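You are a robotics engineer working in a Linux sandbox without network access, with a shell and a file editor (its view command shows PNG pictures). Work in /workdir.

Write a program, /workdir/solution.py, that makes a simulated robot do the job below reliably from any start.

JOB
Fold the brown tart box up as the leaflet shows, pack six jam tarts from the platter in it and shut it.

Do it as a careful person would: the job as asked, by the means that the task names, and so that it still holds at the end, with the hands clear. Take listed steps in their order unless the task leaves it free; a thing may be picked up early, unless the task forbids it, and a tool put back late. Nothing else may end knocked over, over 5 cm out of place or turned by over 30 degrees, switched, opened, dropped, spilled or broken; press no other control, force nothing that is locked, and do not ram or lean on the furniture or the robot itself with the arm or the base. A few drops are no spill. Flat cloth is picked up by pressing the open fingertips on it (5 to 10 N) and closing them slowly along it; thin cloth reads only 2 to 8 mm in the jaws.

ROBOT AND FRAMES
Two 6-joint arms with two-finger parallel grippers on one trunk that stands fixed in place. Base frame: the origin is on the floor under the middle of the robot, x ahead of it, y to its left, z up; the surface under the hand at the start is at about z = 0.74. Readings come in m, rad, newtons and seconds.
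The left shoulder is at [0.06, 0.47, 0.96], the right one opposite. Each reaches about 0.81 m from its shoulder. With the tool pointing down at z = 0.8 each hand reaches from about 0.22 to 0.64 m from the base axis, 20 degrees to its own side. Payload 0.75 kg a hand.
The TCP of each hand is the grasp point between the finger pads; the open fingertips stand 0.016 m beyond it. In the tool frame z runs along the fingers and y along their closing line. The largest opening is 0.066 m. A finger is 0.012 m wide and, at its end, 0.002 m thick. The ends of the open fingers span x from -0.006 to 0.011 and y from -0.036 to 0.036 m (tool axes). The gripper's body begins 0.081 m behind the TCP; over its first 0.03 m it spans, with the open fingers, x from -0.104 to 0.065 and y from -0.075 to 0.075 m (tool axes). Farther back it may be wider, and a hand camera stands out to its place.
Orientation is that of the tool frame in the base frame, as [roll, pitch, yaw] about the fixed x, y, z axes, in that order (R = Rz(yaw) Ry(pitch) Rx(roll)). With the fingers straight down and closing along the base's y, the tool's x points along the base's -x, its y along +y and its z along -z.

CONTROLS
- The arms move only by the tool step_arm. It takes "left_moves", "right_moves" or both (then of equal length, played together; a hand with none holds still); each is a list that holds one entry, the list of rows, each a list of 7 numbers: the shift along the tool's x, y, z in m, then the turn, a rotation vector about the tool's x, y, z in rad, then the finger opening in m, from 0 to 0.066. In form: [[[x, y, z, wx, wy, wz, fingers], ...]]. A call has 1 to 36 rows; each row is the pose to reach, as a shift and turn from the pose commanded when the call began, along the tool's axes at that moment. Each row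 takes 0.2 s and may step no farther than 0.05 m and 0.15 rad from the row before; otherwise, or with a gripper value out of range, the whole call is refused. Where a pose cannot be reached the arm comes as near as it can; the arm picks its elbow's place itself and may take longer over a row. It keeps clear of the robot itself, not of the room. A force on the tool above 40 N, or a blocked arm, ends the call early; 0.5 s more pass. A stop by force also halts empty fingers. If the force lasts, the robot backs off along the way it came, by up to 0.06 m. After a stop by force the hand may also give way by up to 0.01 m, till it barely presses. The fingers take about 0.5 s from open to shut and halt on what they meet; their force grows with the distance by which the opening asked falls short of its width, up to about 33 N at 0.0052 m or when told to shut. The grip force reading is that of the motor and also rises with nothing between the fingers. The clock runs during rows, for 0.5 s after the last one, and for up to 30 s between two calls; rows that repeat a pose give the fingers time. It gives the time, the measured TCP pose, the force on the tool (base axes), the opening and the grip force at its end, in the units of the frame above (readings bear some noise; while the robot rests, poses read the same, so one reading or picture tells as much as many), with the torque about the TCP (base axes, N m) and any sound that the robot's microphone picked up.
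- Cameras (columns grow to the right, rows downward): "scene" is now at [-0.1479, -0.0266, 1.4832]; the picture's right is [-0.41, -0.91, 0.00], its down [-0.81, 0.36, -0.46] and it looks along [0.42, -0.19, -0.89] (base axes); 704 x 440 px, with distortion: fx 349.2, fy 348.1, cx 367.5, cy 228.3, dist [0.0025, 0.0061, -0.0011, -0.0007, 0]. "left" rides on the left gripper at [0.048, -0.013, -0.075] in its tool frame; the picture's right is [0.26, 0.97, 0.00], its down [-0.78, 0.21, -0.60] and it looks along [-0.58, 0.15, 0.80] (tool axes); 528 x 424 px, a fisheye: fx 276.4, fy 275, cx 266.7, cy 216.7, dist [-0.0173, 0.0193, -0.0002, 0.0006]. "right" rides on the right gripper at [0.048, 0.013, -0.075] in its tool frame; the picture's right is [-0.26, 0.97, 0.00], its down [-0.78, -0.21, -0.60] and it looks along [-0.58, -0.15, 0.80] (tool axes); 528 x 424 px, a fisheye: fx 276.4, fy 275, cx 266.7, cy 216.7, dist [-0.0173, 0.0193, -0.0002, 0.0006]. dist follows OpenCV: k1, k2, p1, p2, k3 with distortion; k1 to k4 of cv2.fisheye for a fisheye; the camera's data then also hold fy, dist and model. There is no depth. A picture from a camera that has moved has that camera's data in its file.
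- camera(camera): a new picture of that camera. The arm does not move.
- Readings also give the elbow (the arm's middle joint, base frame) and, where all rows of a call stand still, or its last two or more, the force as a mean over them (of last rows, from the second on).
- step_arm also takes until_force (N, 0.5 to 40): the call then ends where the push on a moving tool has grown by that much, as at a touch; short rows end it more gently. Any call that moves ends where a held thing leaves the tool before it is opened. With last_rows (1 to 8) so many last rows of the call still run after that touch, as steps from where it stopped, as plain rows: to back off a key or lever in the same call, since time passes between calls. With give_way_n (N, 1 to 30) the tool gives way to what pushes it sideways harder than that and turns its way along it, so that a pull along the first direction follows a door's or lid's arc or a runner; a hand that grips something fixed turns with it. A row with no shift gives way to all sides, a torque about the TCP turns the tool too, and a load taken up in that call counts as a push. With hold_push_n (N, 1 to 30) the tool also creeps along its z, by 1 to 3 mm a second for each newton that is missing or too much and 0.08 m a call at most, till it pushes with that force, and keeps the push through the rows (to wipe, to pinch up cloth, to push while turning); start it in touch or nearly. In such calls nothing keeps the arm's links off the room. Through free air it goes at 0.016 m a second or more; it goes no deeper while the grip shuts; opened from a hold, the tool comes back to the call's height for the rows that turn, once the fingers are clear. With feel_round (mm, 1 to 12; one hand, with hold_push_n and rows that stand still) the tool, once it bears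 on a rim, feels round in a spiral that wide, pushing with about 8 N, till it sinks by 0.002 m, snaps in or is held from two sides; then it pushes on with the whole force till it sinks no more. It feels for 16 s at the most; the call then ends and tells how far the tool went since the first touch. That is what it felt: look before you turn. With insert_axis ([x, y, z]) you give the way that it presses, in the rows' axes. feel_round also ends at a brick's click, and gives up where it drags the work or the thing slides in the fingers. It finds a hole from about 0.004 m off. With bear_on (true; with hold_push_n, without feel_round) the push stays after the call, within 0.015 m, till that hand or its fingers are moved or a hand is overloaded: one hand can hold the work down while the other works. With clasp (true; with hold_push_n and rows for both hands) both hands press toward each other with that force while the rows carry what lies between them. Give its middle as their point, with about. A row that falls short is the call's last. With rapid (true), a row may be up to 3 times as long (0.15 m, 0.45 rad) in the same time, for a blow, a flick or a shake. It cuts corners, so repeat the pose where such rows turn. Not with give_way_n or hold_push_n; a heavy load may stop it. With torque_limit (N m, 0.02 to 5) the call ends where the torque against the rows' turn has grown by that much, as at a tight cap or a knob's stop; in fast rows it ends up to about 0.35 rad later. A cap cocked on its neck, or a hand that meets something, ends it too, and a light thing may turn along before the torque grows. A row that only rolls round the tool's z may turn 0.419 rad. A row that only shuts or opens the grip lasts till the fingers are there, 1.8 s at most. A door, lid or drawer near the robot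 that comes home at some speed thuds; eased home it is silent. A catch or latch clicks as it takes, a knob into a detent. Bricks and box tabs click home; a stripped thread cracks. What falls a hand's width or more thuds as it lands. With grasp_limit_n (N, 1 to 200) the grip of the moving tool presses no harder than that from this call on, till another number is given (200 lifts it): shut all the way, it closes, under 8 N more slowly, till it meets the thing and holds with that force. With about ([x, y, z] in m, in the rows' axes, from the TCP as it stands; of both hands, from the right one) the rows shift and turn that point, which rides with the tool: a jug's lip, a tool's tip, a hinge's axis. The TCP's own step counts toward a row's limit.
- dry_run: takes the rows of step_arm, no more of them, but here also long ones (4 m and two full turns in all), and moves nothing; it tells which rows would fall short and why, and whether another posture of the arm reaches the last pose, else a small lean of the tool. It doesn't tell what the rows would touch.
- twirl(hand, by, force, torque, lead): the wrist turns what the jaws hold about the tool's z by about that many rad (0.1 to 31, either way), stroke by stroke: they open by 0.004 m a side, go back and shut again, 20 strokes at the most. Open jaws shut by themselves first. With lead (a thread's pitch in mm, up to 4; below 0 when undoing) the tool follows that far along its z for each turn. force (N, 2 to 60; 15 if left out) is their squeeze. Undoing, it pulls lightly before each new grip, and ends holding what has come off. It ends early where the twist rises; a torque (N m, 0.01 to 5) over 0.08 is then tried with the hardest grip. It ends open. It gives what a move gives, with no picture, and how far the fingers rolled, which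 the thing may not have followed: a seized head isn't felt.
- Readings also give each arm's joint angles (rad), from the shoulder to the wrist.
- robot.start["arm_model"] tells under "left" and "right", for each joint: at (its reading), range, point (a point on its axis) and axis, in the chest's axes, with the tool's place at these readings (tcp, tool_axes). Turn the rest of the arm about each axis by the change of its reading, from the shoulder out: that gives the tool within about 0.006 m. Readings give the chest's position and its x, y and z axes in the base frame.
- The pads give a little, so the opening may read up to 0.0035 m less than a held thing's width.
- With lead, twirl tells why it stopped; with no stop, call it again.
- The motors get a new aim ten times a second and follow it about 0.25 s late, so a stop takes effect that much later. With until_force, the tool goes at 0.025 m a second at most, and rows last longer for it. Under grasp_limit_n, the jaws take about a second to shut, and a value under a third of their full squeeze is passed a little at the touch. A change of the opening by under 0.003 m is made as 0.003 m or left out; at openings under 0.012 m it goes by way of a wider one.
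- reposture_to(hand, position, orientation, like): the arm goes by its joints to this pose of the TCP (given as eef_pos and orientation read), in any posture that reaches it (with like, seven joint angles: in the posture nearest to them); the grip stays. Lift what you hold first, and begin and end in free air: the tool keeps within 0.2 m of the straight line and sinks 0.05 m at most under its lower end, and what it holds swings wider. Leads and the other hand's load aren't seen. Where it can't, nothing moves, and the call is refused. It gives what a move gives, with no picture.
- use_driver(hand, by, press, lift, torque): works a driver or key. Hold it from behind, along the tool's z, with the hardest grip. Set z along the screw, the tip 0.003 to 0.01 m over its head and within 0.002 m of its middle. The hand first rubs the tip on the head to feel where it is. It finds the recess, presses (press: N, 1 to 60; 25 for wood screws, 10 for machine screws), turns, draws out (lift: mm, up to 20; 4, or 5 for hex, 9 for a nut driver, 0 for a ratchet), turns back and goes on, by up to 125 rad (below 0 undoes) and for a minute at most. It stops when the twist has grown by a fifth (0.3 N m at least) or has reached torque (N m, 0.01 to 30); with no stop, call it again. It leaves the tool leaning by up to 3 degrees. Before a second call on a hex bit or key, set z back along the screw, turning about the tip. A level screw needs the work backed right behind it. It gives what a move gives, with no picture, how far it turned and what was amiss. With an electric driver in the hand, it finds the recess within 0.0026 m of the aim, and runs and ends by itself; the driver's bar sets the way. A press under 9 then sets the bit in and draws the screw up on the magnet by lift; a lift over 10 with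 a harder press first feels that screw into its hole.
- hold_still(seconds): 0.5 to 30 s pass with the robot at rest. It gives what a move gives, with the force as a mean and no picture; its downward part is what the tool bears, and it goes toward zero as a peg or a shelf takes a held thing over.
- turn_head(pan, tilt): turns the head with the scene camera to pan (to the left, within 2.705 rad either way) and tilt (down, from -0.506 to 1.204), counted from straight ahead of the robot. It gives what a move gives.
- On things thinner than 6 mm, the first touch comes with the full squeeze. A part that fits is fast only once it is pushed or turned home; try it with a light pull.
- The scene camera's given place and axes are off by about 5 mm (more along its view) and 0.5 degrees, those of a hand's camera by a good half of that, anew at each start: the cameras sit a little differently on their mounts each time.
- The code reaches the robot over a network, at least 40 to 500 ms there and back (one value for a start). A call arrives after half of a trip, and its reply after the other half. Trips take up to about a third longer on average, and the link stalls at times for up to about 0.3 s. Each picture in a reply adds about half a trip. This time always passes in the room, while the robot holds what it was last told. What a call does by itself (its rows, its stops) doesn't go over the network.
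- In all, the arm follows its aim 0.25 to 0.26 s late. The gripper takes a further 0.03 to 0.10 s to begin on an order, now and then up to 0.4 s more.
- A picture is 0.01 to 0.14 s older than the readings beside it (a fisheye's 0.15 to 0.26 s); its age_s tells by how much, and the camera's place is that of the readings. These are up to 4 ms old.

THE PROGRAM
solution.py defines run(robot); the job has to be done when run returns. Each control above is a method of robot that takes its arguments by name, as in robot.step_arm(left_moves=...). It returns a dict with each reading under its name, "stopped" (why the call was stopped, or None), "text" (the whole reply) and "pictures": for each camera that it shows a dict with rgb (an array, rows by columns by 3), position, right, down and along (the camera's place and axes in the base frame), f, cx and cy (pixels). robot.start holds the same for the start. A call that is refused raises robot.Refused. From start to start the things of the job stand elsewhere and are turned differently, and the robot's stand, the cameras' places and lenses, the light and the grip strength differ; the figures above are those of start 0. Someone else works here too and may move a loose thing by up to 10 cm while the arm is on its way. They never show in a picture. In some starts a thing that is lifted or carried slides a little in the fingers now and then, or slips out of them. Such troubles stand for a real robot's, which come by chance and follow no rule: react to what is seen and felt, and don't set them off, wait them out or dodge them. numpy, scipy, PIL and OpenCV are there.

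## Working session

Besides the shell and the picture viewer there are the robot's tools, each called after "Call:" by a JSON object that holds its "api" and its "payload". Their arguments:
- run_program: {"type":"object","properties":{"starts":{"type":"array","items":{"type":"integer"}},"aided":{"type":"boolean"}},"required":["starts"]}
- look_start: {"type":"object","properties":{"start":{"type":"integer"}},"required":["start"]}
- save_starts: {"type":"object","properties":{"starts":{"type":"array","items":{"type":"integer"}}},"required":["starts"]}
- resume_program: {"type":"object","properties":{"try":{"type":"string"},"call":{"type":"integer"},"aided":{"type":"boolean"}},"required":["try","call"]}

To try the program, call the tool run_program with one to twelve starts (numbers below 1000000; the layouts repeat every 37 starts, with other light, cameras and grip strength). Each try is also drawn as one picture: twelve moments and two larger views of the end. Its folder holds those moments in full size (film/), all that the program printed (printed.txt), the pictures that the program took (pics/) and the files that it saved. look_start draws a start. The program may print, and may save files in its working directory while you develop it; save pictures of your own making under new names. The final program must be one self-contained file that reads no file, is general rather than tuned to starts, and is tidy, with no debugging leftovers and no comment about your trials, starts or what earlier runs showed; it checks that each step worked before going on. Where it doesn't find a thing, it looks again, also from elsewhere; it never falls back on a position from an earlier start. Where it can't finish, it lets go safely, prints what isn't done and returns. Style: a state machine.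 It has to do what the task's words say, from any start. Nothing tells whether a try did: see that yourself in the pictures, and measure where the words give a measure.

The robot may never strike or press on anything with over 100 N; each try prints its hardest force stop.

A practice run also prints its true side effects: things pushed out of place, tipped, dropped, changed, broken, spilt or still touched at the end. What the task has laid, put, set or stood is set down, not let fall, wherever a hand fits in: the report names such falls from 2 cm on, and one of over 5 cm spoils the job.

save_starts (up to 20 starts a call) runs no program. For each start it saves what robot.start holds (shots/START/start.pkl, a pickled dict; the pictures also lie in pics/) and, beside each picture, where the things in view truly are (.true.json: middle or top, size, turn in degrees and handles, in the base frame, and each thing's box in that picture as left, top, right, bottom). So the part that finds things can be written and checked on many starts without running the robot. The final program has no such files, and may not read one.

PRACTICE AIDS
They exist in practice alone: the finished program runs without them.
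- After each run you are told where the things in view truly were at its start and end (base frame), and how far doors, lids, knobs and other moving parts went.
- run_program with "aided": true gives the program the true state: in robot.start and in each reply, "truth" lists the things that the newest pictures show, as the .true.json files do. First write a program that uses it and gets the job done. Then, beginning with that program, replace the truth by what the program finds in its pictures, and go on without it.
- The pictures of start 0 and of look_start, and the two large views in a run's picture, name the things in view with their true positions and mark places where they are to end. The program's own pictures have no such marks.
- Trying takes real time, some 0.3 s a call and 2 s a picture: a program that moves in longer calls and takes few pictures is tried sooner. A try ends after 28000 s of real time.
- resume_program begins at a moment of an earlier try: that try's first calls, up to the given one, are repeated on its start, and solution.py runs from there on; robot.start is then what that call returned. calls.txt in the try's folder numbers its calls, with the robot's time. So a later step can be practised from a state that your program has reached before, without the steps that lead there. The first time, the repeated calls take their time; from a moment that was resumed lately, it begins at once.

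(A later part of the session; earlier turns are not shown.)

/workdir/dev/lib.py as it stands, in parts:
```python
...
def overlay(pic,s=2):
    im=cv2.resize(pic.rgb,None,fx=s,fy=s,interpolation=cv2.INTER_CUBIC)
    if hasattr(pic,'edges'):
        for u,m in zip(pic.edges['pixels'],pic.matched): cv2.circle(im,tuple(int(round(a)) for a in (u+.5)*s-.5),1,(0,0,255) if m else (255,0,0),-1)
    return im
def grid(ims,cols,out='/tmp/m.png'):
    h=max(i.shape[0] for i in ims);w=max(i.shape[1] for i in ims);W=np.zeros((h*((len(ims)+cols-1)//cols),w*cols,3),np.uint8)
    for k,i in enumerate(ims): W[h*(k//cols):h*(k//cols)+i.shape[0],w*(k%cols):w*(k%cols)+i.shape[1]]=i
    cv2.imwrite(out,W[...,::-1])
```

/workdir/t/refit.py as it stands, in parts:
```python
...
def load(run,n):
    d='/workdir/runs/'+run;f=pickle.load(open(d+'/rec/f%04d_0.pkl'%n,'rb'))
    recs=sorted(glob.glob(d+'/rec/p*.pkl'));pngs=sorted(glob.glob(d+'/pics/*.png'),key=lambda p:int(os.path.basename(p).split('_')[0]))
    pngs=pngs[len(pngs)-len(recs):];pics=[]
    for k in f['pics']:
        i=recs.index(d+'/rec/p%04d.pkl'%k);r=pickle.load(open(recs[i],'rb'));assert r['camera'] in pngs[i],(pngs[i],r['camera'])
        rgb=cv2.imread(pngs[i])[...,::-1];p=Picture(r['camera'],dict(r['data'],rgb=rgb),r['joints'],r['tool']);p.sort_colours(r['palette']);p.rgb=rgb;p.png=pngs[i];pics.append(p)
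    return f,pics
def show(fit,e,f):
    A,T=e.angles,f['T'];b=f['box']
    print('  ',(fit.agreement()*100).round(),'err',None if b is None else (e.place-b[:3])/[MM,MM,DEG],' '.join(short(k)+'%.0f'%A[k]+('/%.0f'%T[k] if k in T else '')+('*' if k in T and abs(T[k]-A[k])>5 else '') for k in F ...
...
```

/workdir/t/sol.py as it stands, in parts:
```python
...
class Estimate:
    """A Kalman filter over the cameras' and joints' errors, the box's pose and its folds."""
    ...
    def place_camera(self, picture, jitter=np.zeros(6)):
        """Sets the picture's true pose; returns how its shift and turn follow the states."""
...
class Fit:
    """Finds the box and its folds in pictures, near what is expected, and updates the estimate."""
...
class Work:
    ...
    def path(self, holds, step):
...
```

```bash
cd /workdir/t; cat > ov.py <<'E'
"""python ov.py RUN n.. : picture, card map and overlay of recorded fits"""
from refit import *
ims=[]
for n in map(int,sys.argv[2:]):
    f,pics=load(sys.argv[1],n);e=Estimate();e.x,e.cov=(a.copy() for a in f['prior'])
    for p in pics: e.place_camera(p)
    fit=Fit(e,pics);show(fit,e,f)
    for p,s in zip(pics,fit.sights):
        if p.camera=='scene' and len(pics)>1 and ims: continue
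        ims.append(overlay(p.rgb,s,1))
        m=(np.stack([p.card,p.table,1-p.clear],-1)*255).astype(np.uint8);ims.append(overlay(m,s,1))
grid(ims,2 if len(ims)<5 else 4)
E
python ov.py 152_start26 9 17 21; cat ../src/d_things.py | sed -n 1,60p; grep -n "palette" ../src/f_motion.py
```

```text
   [77. 50.] err [4.4 0.9 0.8] 
   [74. 20.] err [-3.6  7.1  0.2] 
   [82. 65.] err [13.4  4.8  1.2] 
# ---------------------------------------------------------------- finding things

BENCH = ((-0.05, -1.0), (1.0, 0.75))
PLATTER_HALF = np.array([0.085, 0.135])
PLATTER_HEIGHT, TART_HEIGHT, TART_RADIUS = 0.010, 0.021, 0.025
LEAFLET_SIZE, LEAFLET_LEAN = (0.42, 0.297), 18 * DEG


def bench_palette(picture):
    """The table's and the card's chroma, from a view of the whole bench."""
    colours = picture.colours_at(Plan((0.2, -0.65), (0.65, 0.4), 0.006, TABLE_Z).points)
    table = np.median(colours[colours[:, 0] < np.percentile(colours[:, 0], 25) + 0.08], axis=0)
    warmer = colours[(colours[:, 0] > table[0] + 0.15) & (colours[:, 1] < table[1] - 0.02)]
    return table, np.median(warmer, axis=0) if len(warmer) > 50 else table + [0.28, -0.09]


def find_blank(picture):
    """How well the flat blank is seen, its place and its turn."""
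    plan = Plan(*BENCH, 0.004, TABLE_Z)
    evidence = plan.view(picture, (picture.card - picture.table) * picture.clear)
    return plan.match(evidence, [panel.outline for panel in PANELS.values()], np.arange(-180, 180, 3) * DEG)


def find_platter(picture):
    """How well the platter is seen, its place and its turn."""
    plan = Plan(*BENCH, 0.004, TABLE_Z + PLATTER_HEIGHT)
    wood = ramp(picture.warm, 0.5, 0.9) * np.maximum(1 - picture.card, ramp(picture.shade, -0.25, -0.5))
    evidence = plan.view(picture, (wood - picture.table) * picture.clear)
    return plan.match(evidence, [PLATTER_HALF * [[1, 1], [1, -1], [-1, -1], [-1, 1]]], np.arange(-90, 90, 3) * DEG)


def find_tarts(picture, low, high, base):
    """Places of the tarts that stand at a height within a region, the plainest first: jam in a ring of crust."""
    plan = Plan(low, high, 0.001 if picture.fisheye else 0.002, base + TART_HEIGHT)
    clear = plan.view(picture, picture.clear)
    blue = np.clip(plan.view(picture, picture.blue), -0.7, 0.8)
    ticks = np.arange(-int(TART_RADIUS / plan.step), int(TART_RADIUS / plan.step) + 1) * plan.step
    radius, bearing = np.hypot(ticks, ticks[:, None]), np.arctan2(ticks, ticks[:, None])
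    jam, crust = (radius > 0.010) & (radius < 0.017), (radius > 0.0195) & (radius < 0.024)

    def mean(layer, part):
        return cv2.filter2D(layer, -1, (part / part.sum()).astype(np.float32), borderType=cv2.BORDER_CONSTANT)

    sectors = [abs(wrap(bearing - k * np.pi / 4)) < np.pi / 6 for k in range(8)]
    contrast = np.sort([(mean(blue, jam & part) - mean(blue, crust & part)) * (mean(clear, (jam | crust) & part) > 0.9)
                        for part in sectors], axis=0)
    score = contrast[1:6].mean(0) * (mean(plan.view(picture, picture.warm), jam | crust) > 0.9)
    found = []
    while score.max() > 0.22 and len(found) < 12:
        spot = plan.points[np.unravel_index(score.argmax(), score.shape)]
        apart = np.linalg.norm(plan.points - spot, axis=-1)
        weight = np.maximum(score - 0.6 * score.max(), 0) * (apart < 0.008)
        found.append((score.max(), np.r_[np.average(plan.points[..., :2], (0, 1), weight), base]))
        score[apart < 0.036] = 0
    return [spot for strength, spot in found if strength > 0.35 * found[0][0]]


def leaflet_axes(yaw):
    """Toward its back, along its foot and up its face."""
    return rot_z(yaw) @ rot_y(LEAFLET_LEAN)
145:        table, card = bench_palette(Picture("scene", robot.start["pictures"]["scene"]))
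146:        tables = {camera: bench_palette(Picture(camera, data))[0] for camera, data in robot.start["pictures"].items()}
147:        self.palettes = {camera: (own, own + card - table) for camera, own in tables.items()}
213:        picture.sort_colours(self.palettes[camera])
```

View /tmp/m.png

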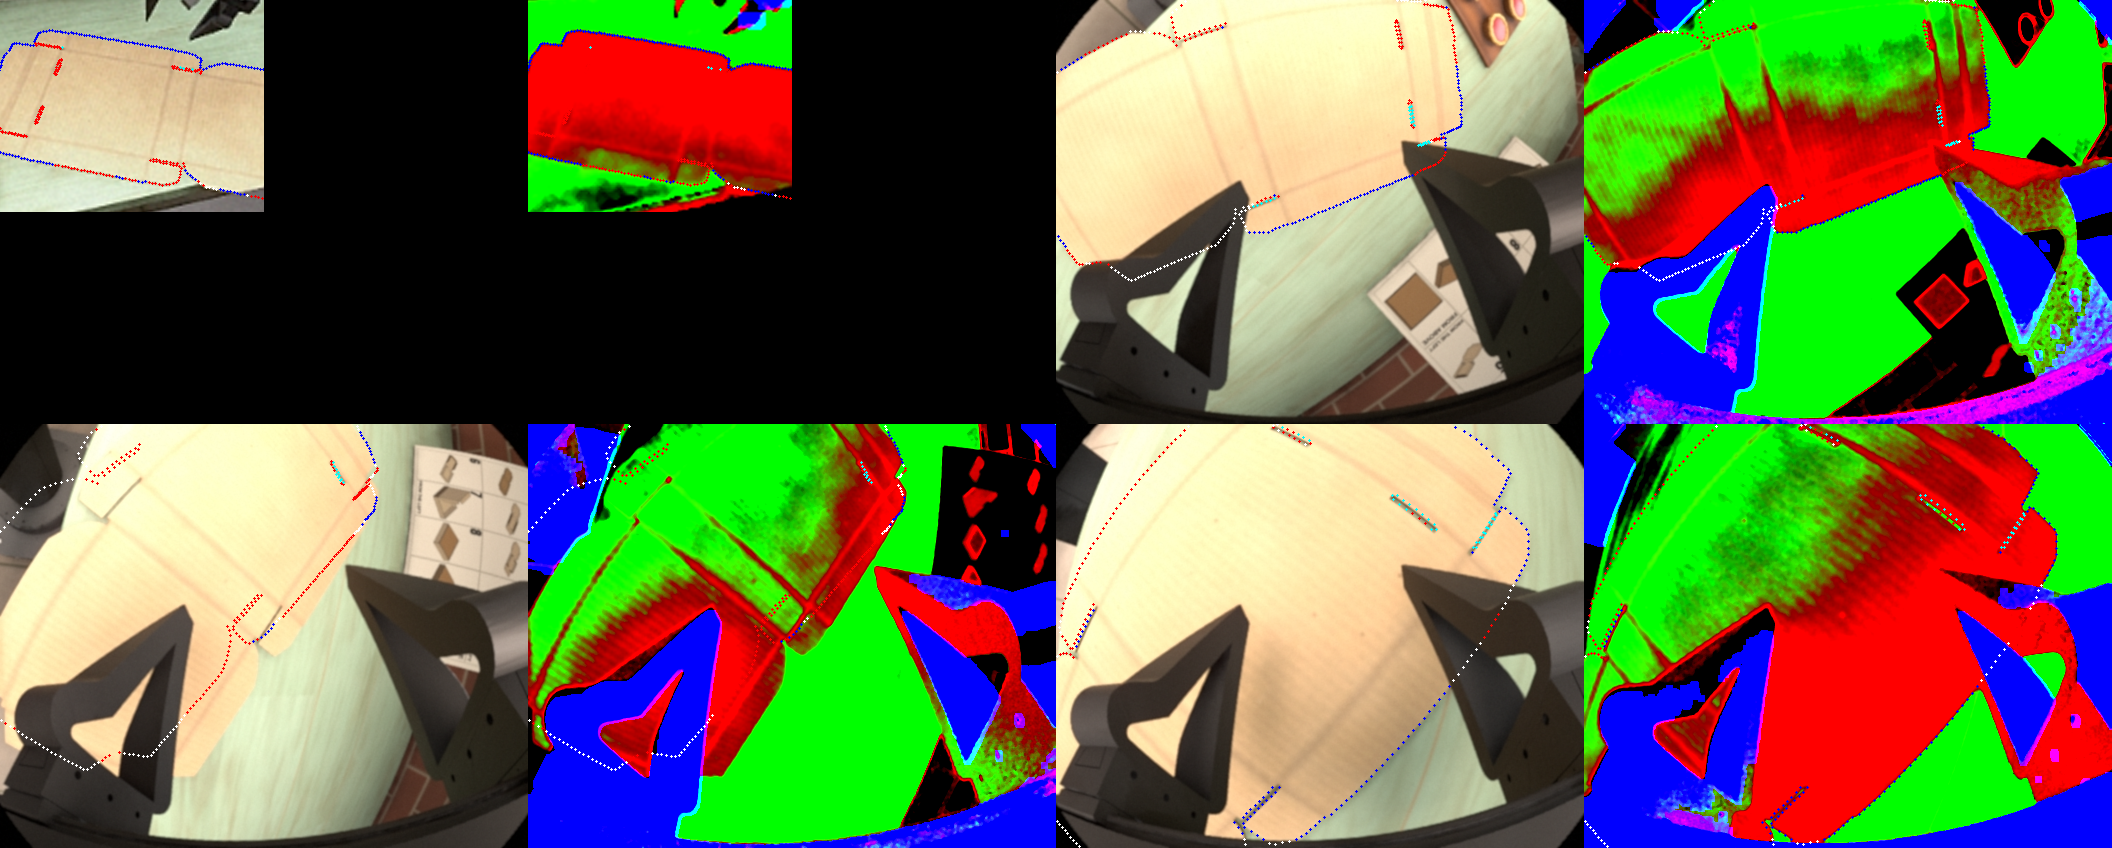

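```bash
cd /workdir/t; cat > /tmp/v.py <<'E'
import sys;sys.path.insert(0,'/workdir/t')
from refit import *
np.set_printoptions(precision=2)
f,pics=load('152_start26',9)
for p in pics: print(p.camera,p.png)
p=pics[1];r=pickle.load(open('/workdir/runs/152_start26/rec/p%04d.pkl'%f['pics'][1],'rb'));print(r['palette'])
sm=cv2.blur(np.array(p.rgb),(5,5))
for y in range(5,260,12): print(y,sm[y,250],p.chroma[y,250],'%.2f %.2f'%(p.warm[y,250],p.blue[y,250]),'|',sm[y,430],p.chroma[y,430],'%.2f %.2f'%(p.warm[y,430],p.blue[y,430]))
f,pics=load('152_start26',17);p=pics[1];sm=cv2.blur(np.array(p.rgb),(5,5))
for x in range(90,430,12): print(x,sm[30,x],p.chroma[30,x],'%.2f %.2f'%(p.warm[30,x],p.blue[30,x]))
p=pics[0];sm=cv2.blur(np.array(p.rgb),(3,3));print(pickle.load(open('/workdir/runs/152_start26/rec/p%04d.pkl'%f['pics'][0],'rb'))['palette'])
for y in range(160,300,7): print(y,sm[y,330],p.chroma[y,330],'%.2f %.2f'%(p.warm[y,330],p.blue[y,330]))
E
python /tmp/v.py; ls /workdir/shots | tr '\n' ' '
```

```text
scene /workdir/runs/152_start26/pics/010_scene.png
right /workdir/runs/152_start26/pics/011_right.png
(array([-0.  , -0.21], dtype=float32), array([ 0.2 , -0.28], dtype=float32))
5 [255 255 207] [ 0.  -0.2] -0.01 0.07 | [202 128  86] [ 0.44 -0.38] 2.27 -0.12
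17 [254 255 202] [-0.   -0.23] 0.02 -0.07 | [112  71  48] [ 0.43 -0.35] 2.19 0.02
29 [254 254 201] [-0.   -0.23] 0.04 -0.11 | [117  71  36] [ 0.5  -0.65] 2.91 -1.26
41 [255 254 198] [ 0.   -0.25] 0.06 -0.15 | [117  80  61] [ 0.35 -0.23] 1.61 0.44
53 [255 254 195] [ 0.   -0.26] 0.08 -0.21 | [171 115  88] [ 0.38 -0.26] 1.81 0.36
65 [255 253 193] [ 0.01 -0.26] 0.11 -0.23 | [130 105  76] [ 0.28 -0.36] 1.49 -0.28
77 [255 248 187] [ 0.02 -0.28] 0.20 -0.26 | [212 215 171] [-0.01 -0.22] -0.01 -0.07
89 [255 243 184] [ 0.05 -0.27] 0.31 -0.22 | [207 215 171] [-0.03 -0.22] -0.13 -0.10
101 [255 240 180] [ 0.05 -0.28] 0.35 -0.22 | [205 217 175] [-0.06 -0.21] -0.26 -0.07
113 [254 234 174] [ 0.08 -0.29] 0.50 -0.25 | [201 213 172] [-0.06 -0.21] -0.28 -0.07
125 [254 228 170] [ 0.1  -0.29] 0.59 -0.19 | [192 203 162] [-0.05 -0.22] -0.22 -0.10
137 [255 222 166] [ 0.14 -0.28] 0.74 -0.12 | [185 195 154] [-0.05 -0.23] -0.21 -0.15
149 [255 219 165] [ 0.15 -0.27] 0.78 -0.06 | [179 188 149] [-0.05 -0.22] -0.21 -0.13
161 [255 217 162] [ 0.16 -0.28] 0.83 -0.10 | [63 52 38] [ 0.18 -0.27] 0.89 0.01
173 [255 219 164] [ 0.15 -0.28] 0.77 -0.07 | [58 48 35] [ 0.18 -0.26] 0.91 0.04
185 [251 204 156] [ 0.21 -0.26] 1.02 0.09 | [62 53 39] [ 0.14 -0.27] 0.72 -0.04
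197 [254 212 160] [ 0.18 -0.28] 0.90 -0.03 | [43 39 28] [ 0.08 -0.31] 0.50 -0.32
209 [254 209 156] [ 0.19 -0.28] 0.98 -0.04 | [44 40 29] [ 0.09 -0.27] 0.49 -0.15
221 [212 219 177] [-0.04 -0.21] -0.20 -0.04 | [43 40 29] [ 0.08 -0.27] 0.46 -0.17
233 [210 221 179] [-0.05 -0.21] -0.23 -0.04 | [37 33 29] [ 0.1  -0.11] 0.32 0.60
245 [203 209 167] [-0.03 -0.22] -0.12 -0.07 | [38 33 30] [ 0.12 -0.08] 0.35 0.79
257 [211 213 170] [ 0.   -0.22] 0.03 -0.02 | [36 32 28] [ 0.1  -0.11] 0.31 0.60
90 [255 255 226] [-0.   -0.11] -0.14 0.45
102 [254 254 228] [-0.  -0.1] -0.16 0.50
114 [255 255 202] [-0.   -0.23] 0.03 -0.11
126 [255 255 214] [ 0.   -0.17] -0.06 0.20
138 [255 255 213] [-0.   -0.18] -0.04 0.15
150 [255 255 210] [-0.   -0.18] -0.03 0.13
162 [255 255 208] [ 0.   -0.19] -0.02 0.09
174 [254 254 200] [-0.   -0.24] 0.04 -0.11
186 [254 255 205] [-0.   -0.22] 0.00 -0.02
198 [255 255 206] [ 0.  -0.2] -0.00 0.03
210 [255 255 205] [ 0.   -0.21] 0.00 0.01
222 [255 254 202] [ 0.   -0.22] 0.03 -0.05
234 [255 255 198] [-0.   -0.25] 0.06 -0.17
246 [255 255 198] [-0.   -0.25] 0.06 -0.16
258 [255 255 200] [-0.   -0.23] 0.04 -0.10
270 [255 255 197] [ 0.   -0.25] 0.07 -0.17
282 [255 252 190] [ 0.01 -0.27] 0.14 -0.26
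294 [254 243 182] [ 0.04 -0.28] 0.31 -0.25
306 [255 240 179] [ 0.06 -0.29] 0.40 -0.28
318 [255 237 175] [ 0.07 -0.29] 0.45 -0.26
330 [254 224 168] [ 0.12 -0.28] 0.67 -0.14
342 [255 230 170] [ 0.1 -0.3] 0.59 -0.24
354 [254 217 165] [ 0.16 -0.27] 0.80 -0.01
366 [254 222 165] [ 0.13 -0.3 ] 0.72 -0.19
378 [211 223 181] [-0.06 -0.2 ] -0.26 -0.05
390 [197 209 168] [-0.06 -0.22] -0.25 -0.10
402 [182 191 151] [-0.05 -0.23] -0.20 -0.14
414 [169 159 134] [ 0.06 -0.16] 0.22 0.32
426 [244 224 196] [ 0.09 -0.13] 0.28 0.50
(array([-0.08, -0.17], dtype=float32), array([ 0.12, -0.23], dtype=float32))
160 [125  96  68] [ 0.26 -0.32] 1.79 -0.20
167 [183 171 152] [ 0.06 -0.11] 0.59 0.48
174 [205 197 179] [ 0.04 -0.09] 0.46 0.53
181 [119 126 103] [-0.06 -0.19] 0.14 -0.07
188 [150 164 134] [-0.08 -0.2 ] 0.04 -0.13
195 [161 178 146] [-0.1  -0.19] -0.05 -0.11
202 [213 182 140] [ 0.15 -0.25] 1.20 -0.04
209 [220 189 145] [ 0.15 -0.26] 1.18 -0.07
216 [222 193 150] [ 0.13 -0.24] 1.11 -0.03
223 [217 188 143] [ 0.14 -0.27] 1.17 -0.11
230 [229 205 162] [ 0.11 -0.22] 0.96 0.03
237 [232 210 166] [ 0.1  -0.23] 0.91 0.00
244 [233 216 173] [ 0.07 -0.22] 0.76 0.00
251 [232 217 175] [ 0.07 -0.21] 0.74 0.04
258 [234 228 189] [ 0.03 -0.18] 0.52 0.12
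265 [201 202 168] [-0.   -0.17] 0.39 0.10
272 [212 223 192] [-0.05 -0.14] 0.12 0.15
279 [224 237 212] [-0.05 -0.11] 0.04 0.31
286 [217 229 199] [-0.05 -0.14] 0.09 0.17
293 [ 96 104  80] [-0.07 -0.26] 0.18 -0.39
0 1 10 11 12 13 14 15 16 17 18 19 2 20 21 22 23 24 25 26 27 28 29 3 30 31 32 33 34 35 36 4 5 6 7 8 9 
```

```bash
cd /workdir; sed -n 528,556p runs/152_start31/log.txt | sed -E 's/ +/ /g' | cut -c1-230; ls runs/152_start31/pics | tail -50 | grep png | tr '\n' ' '; sed -n 135,222p src/f_motion.py
```

```text
 588 1203.3 do r move_tart 2654 miss [-3. -2.9 -1.8] w 43.7/0 sq 1 F [-2. -1. 2.]
 589 1205.9 do r move_tart 2657 miss [ 0.3 -0.2 2.1] w 57.7/58 sq 0 F [ 0. 0. -1.]
 589 1205.9 > spot_tart right [ 442. -104.1 743. ]
 590 1205.9 < spot_tart [ 441.8 -101.7 743. ] [ 444. -102. 754.]
 590 1205.9 == place_tart
 590 1205.9 > move_tart
 592 1215.5 > spot_tart left [291.3 299.4 750. ]
 593 1215.5 < spot_tart [290.7 303.8 750. ] [300. 299. 761.]
 594 1217.5 do l move_tart 2645 miss [-2.3 0.3 -0.2] w 65.5/66 sq 0 F [ 0. -0. 2.]
 595 1218.7 > spot_tart left [290.7 303.8 750. ]
 596 1218.7 < spot_tart [289.7 304.9 750. ] [300. 299. 761.]
 597 1220.9 do l move_tart 2647 miss [-1.3 1.1 -0.9] w 65.5/66 sq 0 F [-0. -0. 2.]
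 598 1225.0 do l move_tart 2648 miss [-1.8 1.3 -1.1] w 40.2/0 sq 0 F [ 0. -0. 1.]
 599 1227.4 ! step_arm ['stopped in row 8 (left hand): the held thing left the tool; the commanded pose is now the measured one']
 599 1227.4 do l move_tart 2651 miss [-48. 247.2 25.5] w 27.7/0 sq 0 F [-2. 1. 1.]
 599 1227.4 PRINT Trying again, as the left hand lost its hold.
 603 1232.7 fit s [100.] at [ 407.6 -157.6 0.3] err [-3.4 3.4 0.3] fro89/89 top84/82 inn94/97 bac14 fla49/48 fs89 ffe89 fbe86 fw88/89 ns88 nfe89 nbe87 nw93/94
 603 1232.7 == count_tarts
 605 1237.6 fit s [100.] at [ 407.6 -157.5 0.3] err [-3.4 3.5 0.3] fro89 top84 inn94 bac14/15 fla49/48 fs88 ffe89 fbe86/86 fw88/89 ns88 nfe89 nbe87/88 nw93/94
 611 1247.2 PRINT Trying again, as not all six tarts can be found.
 614 1249.3 fit s [100.] at [ 407.7 -157.5 0.2] err [-3.3 3.5 0.2] fro89 top84 inn94 bac14/15 fla49/48 fs88 ffe89 fbe86/86 fw88/89 ns88 nfe89 nbe87/88 nw93/94
 614 1249.3 == count_tarts
 615 1249.3 fit s [100.] at [ 407.7 -157.5 0.2] err [-3.3 3.5 0.2] fro89 top84 inn94 bac14/15 fla49/48 fs88 ffe89 fbe86/86 fw88/89 ns88 nfe89 nbe87/88 nw93/94
 621 1259.5 PRINT Trying again, as not all six tarts can be found.
 624 1261.6 fit s [100.] at [ 407.7 -157.5 0.2] err [-3.3 3.5 0.2] fro89 top84 inn94 bac14/15 fla49/48 fs88 ffe89 fbe85/86 fw88/89 ns88 nfe89 nbe87/88 nw93/94
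 624 1261.6 == count_tarts
 625 1261.6 fit s [100.] at [ 407.7 -157.5 0.2] err [-3.3 3.5 0.2] fro88 top84 inn94 bac14/15 fla49/48 fs88 ffe89 fbe85/86 fw88/89 ns88 nfe89 nbe87/88 nw93/94
 631 1271.8 PRINT Trying again, as not all six tarts can be found.
 634 1273.9 fit s [100.] at [ 407.8 -157.5 0.2] err [-3.2 3.5 0.2] fro88 top84 inn94 bac14/15 fla49/48 fs88 ffe89 fbe85/86 fw88/89 ns87 nfe89 nbe87/88 nw93/94
696_scene.png 697_scene.png 699_scene.png 701_scene.png 705_scene.png 706_scene.png 707_scene.png 709_scene.png 711_scene.png 715_scene.png 716_scene.png 717_scene.png 719_scene.png 721_scene.png 725_scene.png 726_scene.png 727_scene.png 729_scene.png 731_scene.png 735_scene.png 736_scene.png 737_scene.png 739_scene.png 741_scene.png 745_scene.png 
class Rig:
    """The robot: both arms, the cameras and the estimate that they feed."""

    def __init__(self, robot):
        self.robot = robot
        self.estimate = Estimate()
        self.arms = {hand: Arm(hand, self.estimate, robot.start) for hand in HANDS}
        self.heard = ""
        self.stops = 0
        table, card = bench_palette(Picture("scene", robot.start["pictures"]["scene"]))
        tables = {camera: bench_palette(Picture(camera, data))[0] for camera, data in robot.start["pictures"].items()}
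        self.palettes = {camera: (own, own + card - table) for camera, own in tables.items()}

    def take(self, reply):
        for arm in self.arms.values():
            arm.read(reply)
        self.heard += reply["text"]
        return reply

    def play(self, paths, rest=0, **options):
        """Plays paths of one or both hands together.  Returns why the robot stopped, if it did."""
        paths = {hand: self.arms[hand].commands(path + path[-1:] * rest) for hand, path in paths.items()}
        length = max(len(path) for path in paths.values())
        paths = {hand: path + path[-1:] * (length - len(path)) for hand, path in paths.items()}
        first = 0
        while first < length:
            count = self.rows_that_fit(paths, first, length)
            moves = {hand + "_moves": self.arms[hand].rows(path[first:first + count])
                     for hand, path in paths.items()}
            reply = self.take(self.robot.step_arm(**moves, **options))
            if reply["stopped"] or "out of reach" in reply["text"]:
                self.stops += 1
                for hand in HANDS if reply["stopped"] else paths:
                    self.arms[hand].restart()
                return reply["stopped"] or "out of reach"
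            first += count
        return None

    @staticmethod
    def rows_that_fit(paths, first, length):
        count = min(MOST_ROWS, length - first)
        for hand, path in paths.items():
            start = forward(hand, path[first][0])[1]
            for k in range(count):
                if np.linalg.norm(rotvec(start.T @ forward(hand, path[first + k][0])[1])) > 2.5:
                    count = k
                    break
        return count

    def settle(self, hand, within=0.8 * MM, tries=4):
        """Brings a free hand to its aim."""
        arm = self.arms[hand]
        for _ in range(tries):
            if np.linalg.norm(arm.pose[0] - arm.aimed_pose[0]) < within:
                return
            arm.correct()
            if self.play({hand: [(arm.aimed_joints, None, 0)]}, rest=1):
                return

    def reposture(self, hand, q):
        """Goes to a posture by the joints, which also makes the command known exactly."""
        arm = self.arms[hand]
        arm.bias[:] = 0
        command = arm.commands([(q, None, 0)])[-1][0]
        position, axes = forward(hand, command)
        self.take(self.robot.reposture_to(
            hand=hand, position=position.tolist(), like=np.insert(command, 2, 0).tolist(),
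            orientation=Rotation.from_matrix(axes).as_euler("xyz").tolist()))
        arm.command = command

    def picture(self, camera):
        data = self.robot.camera(camera=camera)["pictures"][camera]
        if camera == "scene":
            picture = Picture(camera, data)
        else:
            arm = self.arms[camera]
            picture = Picture(camera, data, arm.joints, arm.tool_reading)
        picture.sort_colours(self.palettes[camera])
        self.estimate.place_camera(picture)
        return picture

    def turn_head(self, toward):
        """Turns the scene camera to a spot on the table."""
        pan = float(np.arctan2(toward[1], toward[0] + 0.15))
        tilt = float(np.arctan2(0.74, np.hypot(toward[1], toward[0] + 0.15)))
        self.take(self.robot.turn_head(pan=pan, tilt=min(tilt, 1.2)))
```

```bash
cd /workdir; ls runs/152_start31/pics | grep png | sort -n | awk -F_ '$1>=590 && $1<=630' | tr '\n' ' '; sed -n 590,612p runs/152_start31/calls.txt | cut -c1-200; python - <<'E'
import cv2,numpy as np,glob
fs=sorted(glob.glob('/workdir/runs/152_start31/pics/*.png'),key=lambda p:int(p.split('/')[-1].split('_')[0]))
fs=[f for f in fs if 600<=int(f.split('/')[-1].split('_')[0])<=632]
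print(fs)
E
```

```text
591_right.png 594_left.png 599_left.png 605_left.png 608_right.png 615_right.png 621_right.png 624_left.png 627_left.png 590 1206.3 s camera
591 1210.6 s step_arm
592 1215.5 s step_arm
593 1215.8 s camera
594 1217.5 s step_arm
595 1218.7 s step_arm
596 1219.0 s camera
597 1220.9 s step_arm
598 1225.0 s step_arm
599 1227.4 s step_arm
600 1230.6 s step_arm
601 1231.6 s reposture_to
602 1232.7 s reposture_to
603 1233.0 s camera
604 1237.6 s step_arm
605 1238.0 s camera
606 1238.6 s camera
607 1241.2 s turn_head
608 1241.5 s camera
609 1244.3 s turn_head
610 1244.7 s camera
611 1247.2 s turn_head
612 1248.2 s reposture_to
['/workdir/runs/152_start31/pics/605_left.png', '/workdir/runs/152_start31/pics/608_right.png', '/workdir/runs/152_start31/pics/615_right.png', '/workdir/runs/152_start31/pics/621_right.png', '/workdir/runs/152_start31/pics/624_left.png', '/workdir/runs/152_start31/pics/627_left.png']
```

View /workdir/runs/152_start31/film.png

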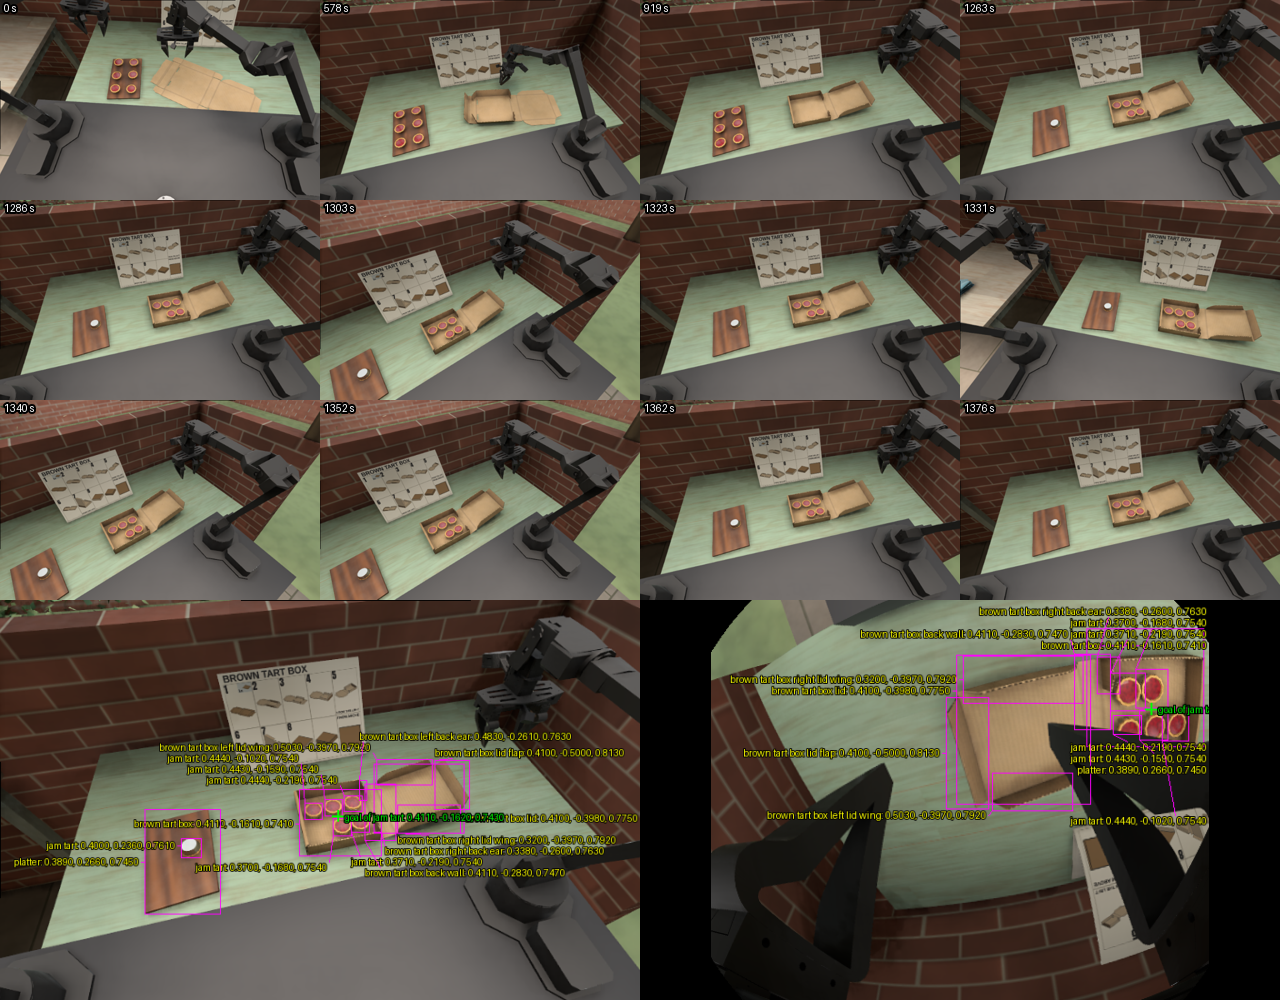

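```bash
cd /workdir; for r in 152_start31 152_start24 152_start29; do echo $r; grep "spot_tart\|move_tart 2648\|move_tart 2654\|PRINT" runs/$r/log.txt | sed -E 's/ +/ /g' | awk '/> spot_tart/{h=$5; next} /< spot_tart/{last=h" "$0; next} /2648/{sub(/ [0-9]+ [0-9.]+ < spot_tart/,"",last); printf "%s  ", last; match($0,/miss.*sq/); printf "%s", substr($0,RSTART,RLENGTH); next} /2654/{match($0,/w [0-9.]*/); print "  end", substr($0,RSTART,RLENGTH); next} {print}' ; done | cut -c1-200; python - <<'E'
import cv2,numpy as np
d='/workdir/runs/152_start31/pics/'
cv2.imwrite('/tmp/m.png',np.hstack([cv2.imread(d+f) for f in ('624_left.png','627_left.png')]))
E
```

```text
152_start31
left  [470.3 236.2 750. ] [480. 230. 761.]  miss [-1.4 -0.8 -1.8] w 42.5/0 sq  end w 42.5
right  [ 376.2 -114.4 743. ] [ 379. -114. 754.]  miss [-1.3 -3.1 -3.4] w 38.6/0 sq  end w 38.6
left  [466.6 324.7 750. ] [476. 317. 761.]  miss [-2.1 1.1 -1.4] w 41.7/0 sq  end w 42.1
right  [ 376.8 -111.2 743. ] [ 379. -111. 754.]  miss [-0.8 -1.4 -2.5] w 41.7/0 sq  end w 41.7
left  [386.3 228.2 750. ] [394. 221. 761.]  miss [-2.6 1.3 -2.2] w 42.1/0 sq  end w 42.1
right  [ 374.6 -113.9 743. ] [ 377. -113. 754.]  miss [-2.3 -2.8 -3.2] w 40.2/0 sq  end w 40.6
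left  [372.9 314.8 750. ] [382. 308. 761.]  miss [-2.9 3.2 -2. ] w 41.0/0 sq  end w 41.0
right  [ 375. -114.5 743. ] [ 378. -114. 754.]  miss [-1.3 -2.3 -1.9] w 38.2/0 sq  end w 38.2
left  [294.6 221.4 750. ] [303. 216. 761.]  miss [-1.6 3.3 -2.9] w 41.3/0 sq  end w 41.7
right  [ 373.4 -115.6 743. ] [ 376. -115. 754.]  miss [-0.8 -2.2 -1. ] w 43.7/0 sq  end w 43.7
left  [289.7 304.9 750. ] [300. 299. 761.]  miss [-1.8 1.3 -1.1] w 40.2/0 sq 599 1227.4 PRINT Trying again, as the left hand lost its hold.
 611 1247.2 PRINT Trying again, as not all six tarts can be found.
 621 1259.5 PRINT Trying again, as not all six tarts can be found.
 631 1271.8 PRINT Trying again, as not all six tarts can be found.
 641 1284.0 PRINT Trying again, as not all six tarts can be found.
 651 1296.3 PRINT Trying again, as not all six tarts can be found.
 661 1308.6 PRINT Trying again, as not all six tarts can be found.
 671 1320.9 PRINT Trying again, as not all six tarts can be found.
 681 1333.2 PRINT Trying again, as not all six tarts can be found.
 691 1345.5 PRINT Trying again, as not all six tarts can be found.
 701 1358.1 PRINT Trying again, as not all six tarts can be found.
 711 1370.6 PRINT Trying again, as not all six tarts can be found.
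 714 1372.6 PRINT Giving up: the tarts are not all packed, and nothing after that is done.
152_start24
 371 658.5 PRINT Trying again, as the left hand slid off the inner wall.
left  [581.5 156.1 750. ] [583. 150. 761.]  miss [-1.9 -1.4 -4.3] w 44.5/0 sq  end w 43.7
right  [ 374.8 -108.2 743. ] [ 370. -108. 754.]  miss [-1.6 -2.5 -2.2] w 44.2/0 sq  end w 43.0
left  [605.5 235.6 750. ] [608. 229. 761.]  miss [-0.5 1.4 -2.3] w 45.5/0 sq  end w 44.5
right  [ 373.3 -103.7 743. ] [ 367. -107. 754.]  miss [-1.7 -1. -2.6] w 43.7/0 sq  end w 43.0
left  [500.4 174.8 750. ] [502. 169. 761.]  miss [-2.4 2.4 -1.8] w 44.7/0 sq  end w 44.7
right  [ 373.5 -114.5 743. ] [ 369. -115. 754.]  miss [-1.8 -1.1 -2.2] w 43.2/0 sq  end w 43.2
left  [517.6 260.2 750. ] [520. 255. 761.]  miss [-3.5 -0.4 -2.4] w 45.2/0 sq  end w 44.0
right  [ 371.4 -108.8 743. ] [ 367. -109. 754.]  miss [-0.8 -2.4 -2.1] w 43.0/0 sq  end w 42.5
left  [409.7 197.7 750. ] [411. 193. 761.]  miss [-3.1 -0.2 -1.5] w 44.5/0 sq  end w 44.2
right  [ 374.7 -110.8 743. ] [ 370. -111. 754.]  miss [-1. -2. -2.1] w 41.3/0 sq  end w 41.0
left  [435.3 282.9 750. ] [436. 276. 761.]  miss [-0.7 3.1 -3.4] w 43.2/0 sq  end w 43.2
152_start29
left  [600.2 293.3 750. ] [604. 288. 761.]  miss [-2.3 -2.7 -2.4] w 42.6/0 sq  end w 42.7
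right  [ 371.1 -110.9 743. ] [ 369. -111. 754.]  miss [-1.7 -1.8 -2.5] w 42.1/0 sq  end w 42.0
left  [569.8 370.3 750. ] [574. 366. 761.]  miss [-1.2 -1. -1.1] w 43.1/0 sq  end w 43.2
right  [ 370.7 -108.3 743. ] [ 369. -108. 754.]  miss [-1.8 -1.7 -3.8] w 43.2/0 sq  end w 43.2
 493 871.4 PRINT Trying again, as a tart isn't where it should be.
left  [569.8 295.2 750. ] [574. 290. 761.]  miss [-1.8 0.2 -2.4] w 41.8/0 sq  end w 42.0
right  [ 371.1 -107.2 743. ] [ 369. -107. 754.]  miss [-0.5 -1.7 -2.4] w 42.8/0 sq  end w 42.8
left  [440.4 218.3 750. ] [444. 214. 761.]  miss [-1.5 1.5 -1.6] w 45.5/0 sq  end w 45.5
right  [ 369.8 -108.4 743. ] [ 368. -108. 754.]  miss [-0.9 -3. -2.4] w 39.7/0 sq  end w 39.8
left  [485.3 334.7 750. ] [490. 330. 761.]  miss [-1.3 1.9 -1.7] w 45.0/0 sq  end w 45.0
right  [ 369.4 -110. 743. ] [ 368. -110. 754.]  miss [-3.3 -1.3 -2.8] w 42.2/0 sq  end w 42.2
left  [408.7 299. 750. ] [411. 294. 761.]  miss [-0.9 1.6 -1.3] w 44.8/0 sq  end w 44.8
```

View /tmp/m.png

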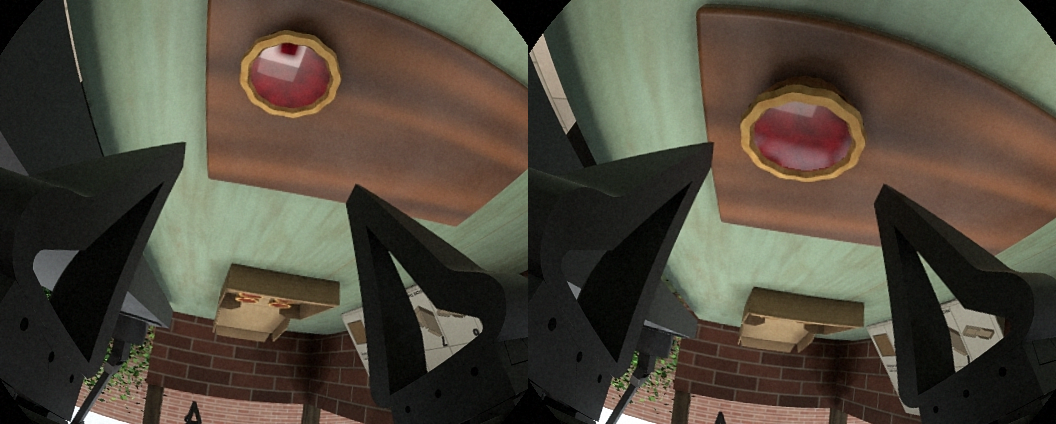

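Call:
{"api": "save_starts", "payload": {"starts": [37,38,39,40,41,42,43,44,45,46,47,48,49,50,51,52,53,54,55,56]}}

```text
shots/37: start.pkl, pics/000_scene.true.json, pics/000_right.true.json, pics/000_left.true.json
shots/38: start.pkl, pics/000_scene.true.json, pics/000_right.true.json, pics/000_left.true.json
shots/39: start.pkl, pics/000_scene.true.json, pics/000_right.true.json, pics/000_left.true.json
shots/40: start.pkl, pics/000_scene.true.json, pics/000_right.true.json, pics/000_left.true.json
shots/41: start.pkl, pics/000_scene.true.json, pics/000_right.true.json, pics/000_left.true.json
shots/42: start.pkl, pics/000_scene.true.json, pics/000_right.true.json, pics/000_left.true.json
shots/43: start.pkl, pics/000_scene.true.json, pics/000_right.true.json, pics/000_left.true.json
shots/44: start.pkl, pics/000_scene.true.json, pics/000_right.true.json, pics/000_left.true.json
shots/45: start.pkl, pics/000_scene.true.json, pics/000_right.true.json, pics/000_left.true.json
shots/46: start.pkl, pics/000_scene.true.json, pics/000_right.true.json, pics/000_left.true.json
shots/47: start.pkl, pics/000_scene.true.json, pics/000_right.true.json, pics/000_left.true.json
shots/48: start.pkl, pics/000_scene.true.json, pics/000_right.true.json, pics/000_left.true.json
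shots/49: start.pkl, pics/000_scene.true.json, pics/000_right.true.json, pics/000_left.true.json
shots/50: start.pkl, pics/000_scene.true.json, pics/000_right.true.json, pics/000_left.true.json
shots/51: start.pkl, pics/000_scene.true.json, pics/000_right.true.json, pics/000_left.true.json
shots/52: start.pkl, pics/000_scene.true.json, pics/000_right.true.json, pics/000_left.true.json
shots/53: start.pkl, pics/000_scene.true.json, pics/000_right.true.json, pics/000_left.true.json
shots/54: start.pkl, pics/000_scene.true.json, pics/000_right.true.json, pics/000_left.true.json
shots/55: start.pkl, pics/000_scene.true.json, pics/000_right.true.json, pics/000_left.true.json
shots/56: start.pkl, pics/000_scene.true.json, pics/000_right.true.json, pics/000_left.true.json
```

Call:
{"api": "save_starts", "payload": {"starts": [57,58,59,60,61,62,63,64,65,66,67,68,69,70,71,72,73,100,137,174]}}

```text
shots/57: start.pkl, pics/000_scene.true.json, pics/000_right.true.json, pics/000_left.true.json
shots/58: start.pkl, pics/000_scene.true.json, pics/000_right.true.json, pics/000_left.true.json
shots/59: start.pkl, pics/000_scene.true.json, pics/000_right.true.json, pics/000_left.true.json
shots/60: start.pkl, pics/000_scene.true.json, pics/000_right.true.json, pics/000_left.true.json
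shots/61: start.pkl, pics/000_scene.true.json, pics/000_right.true.json, pics/000_left.true.json
shots/62: start.pkl, pics/000_scene.true.json, pics/000_right.true.json, pics/000_left.true.json
shots/63: start.pkl, pics/000_scene.true.json, pics/000_right.true.json, pics/000_left.true.json
shots/64: start.pkl, pics/000_scene.true.json, pics/000_right.true.json, pics/000_left.true.json
shots/65: start.pkl, pics/000_scene.true.json, pics/000_right.true.json, pics/000_left.true.json
shots/66: start.pkl, pics/000_scene.true.json, pics/000_right.true.json, pics/000_left.true.json
shots/67: start.pkl, pics/000_scene.true.json, pics/000_right.true.json, pics/000_left.true.json
shots/68: start.pkl, pics/000_scene.true.json, pics/000_right.true.json, pics/000_left.true.json
shots/69: start.pkl, pics/000_scene.true.json, pics/000_right.true.json, pics/000_left.true.json
shots/70: start.pkl, pics/000_scene.true.json, pics/000_right.true.json, pics/000_left.true.json
shots/71: start.pkl, pics/000_scene.true.json, pics/000_right.true.json, pics/000_left.true.json
shots/72: start.pkl, pics/000_scene.true.json, pics/000_right.true.json, pics/000_left.true.json
shots/73: start.pkl, pics/000_scene.true.json, pics/000_right.true.json, pics/000_left.true.json
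shots/100: start.pkl, pics/000_scene.true.json, pics/000_right.true.json, pics/000_left.true.json
shots/137: start.pkl, pics/000_scene.true.json, pics/000_right.true.json, pics/000_left.true.json
shots/174: start.pkl, pics/000_scene.true.json, pics/000_right.true.json, pics/000_left.true.json
```

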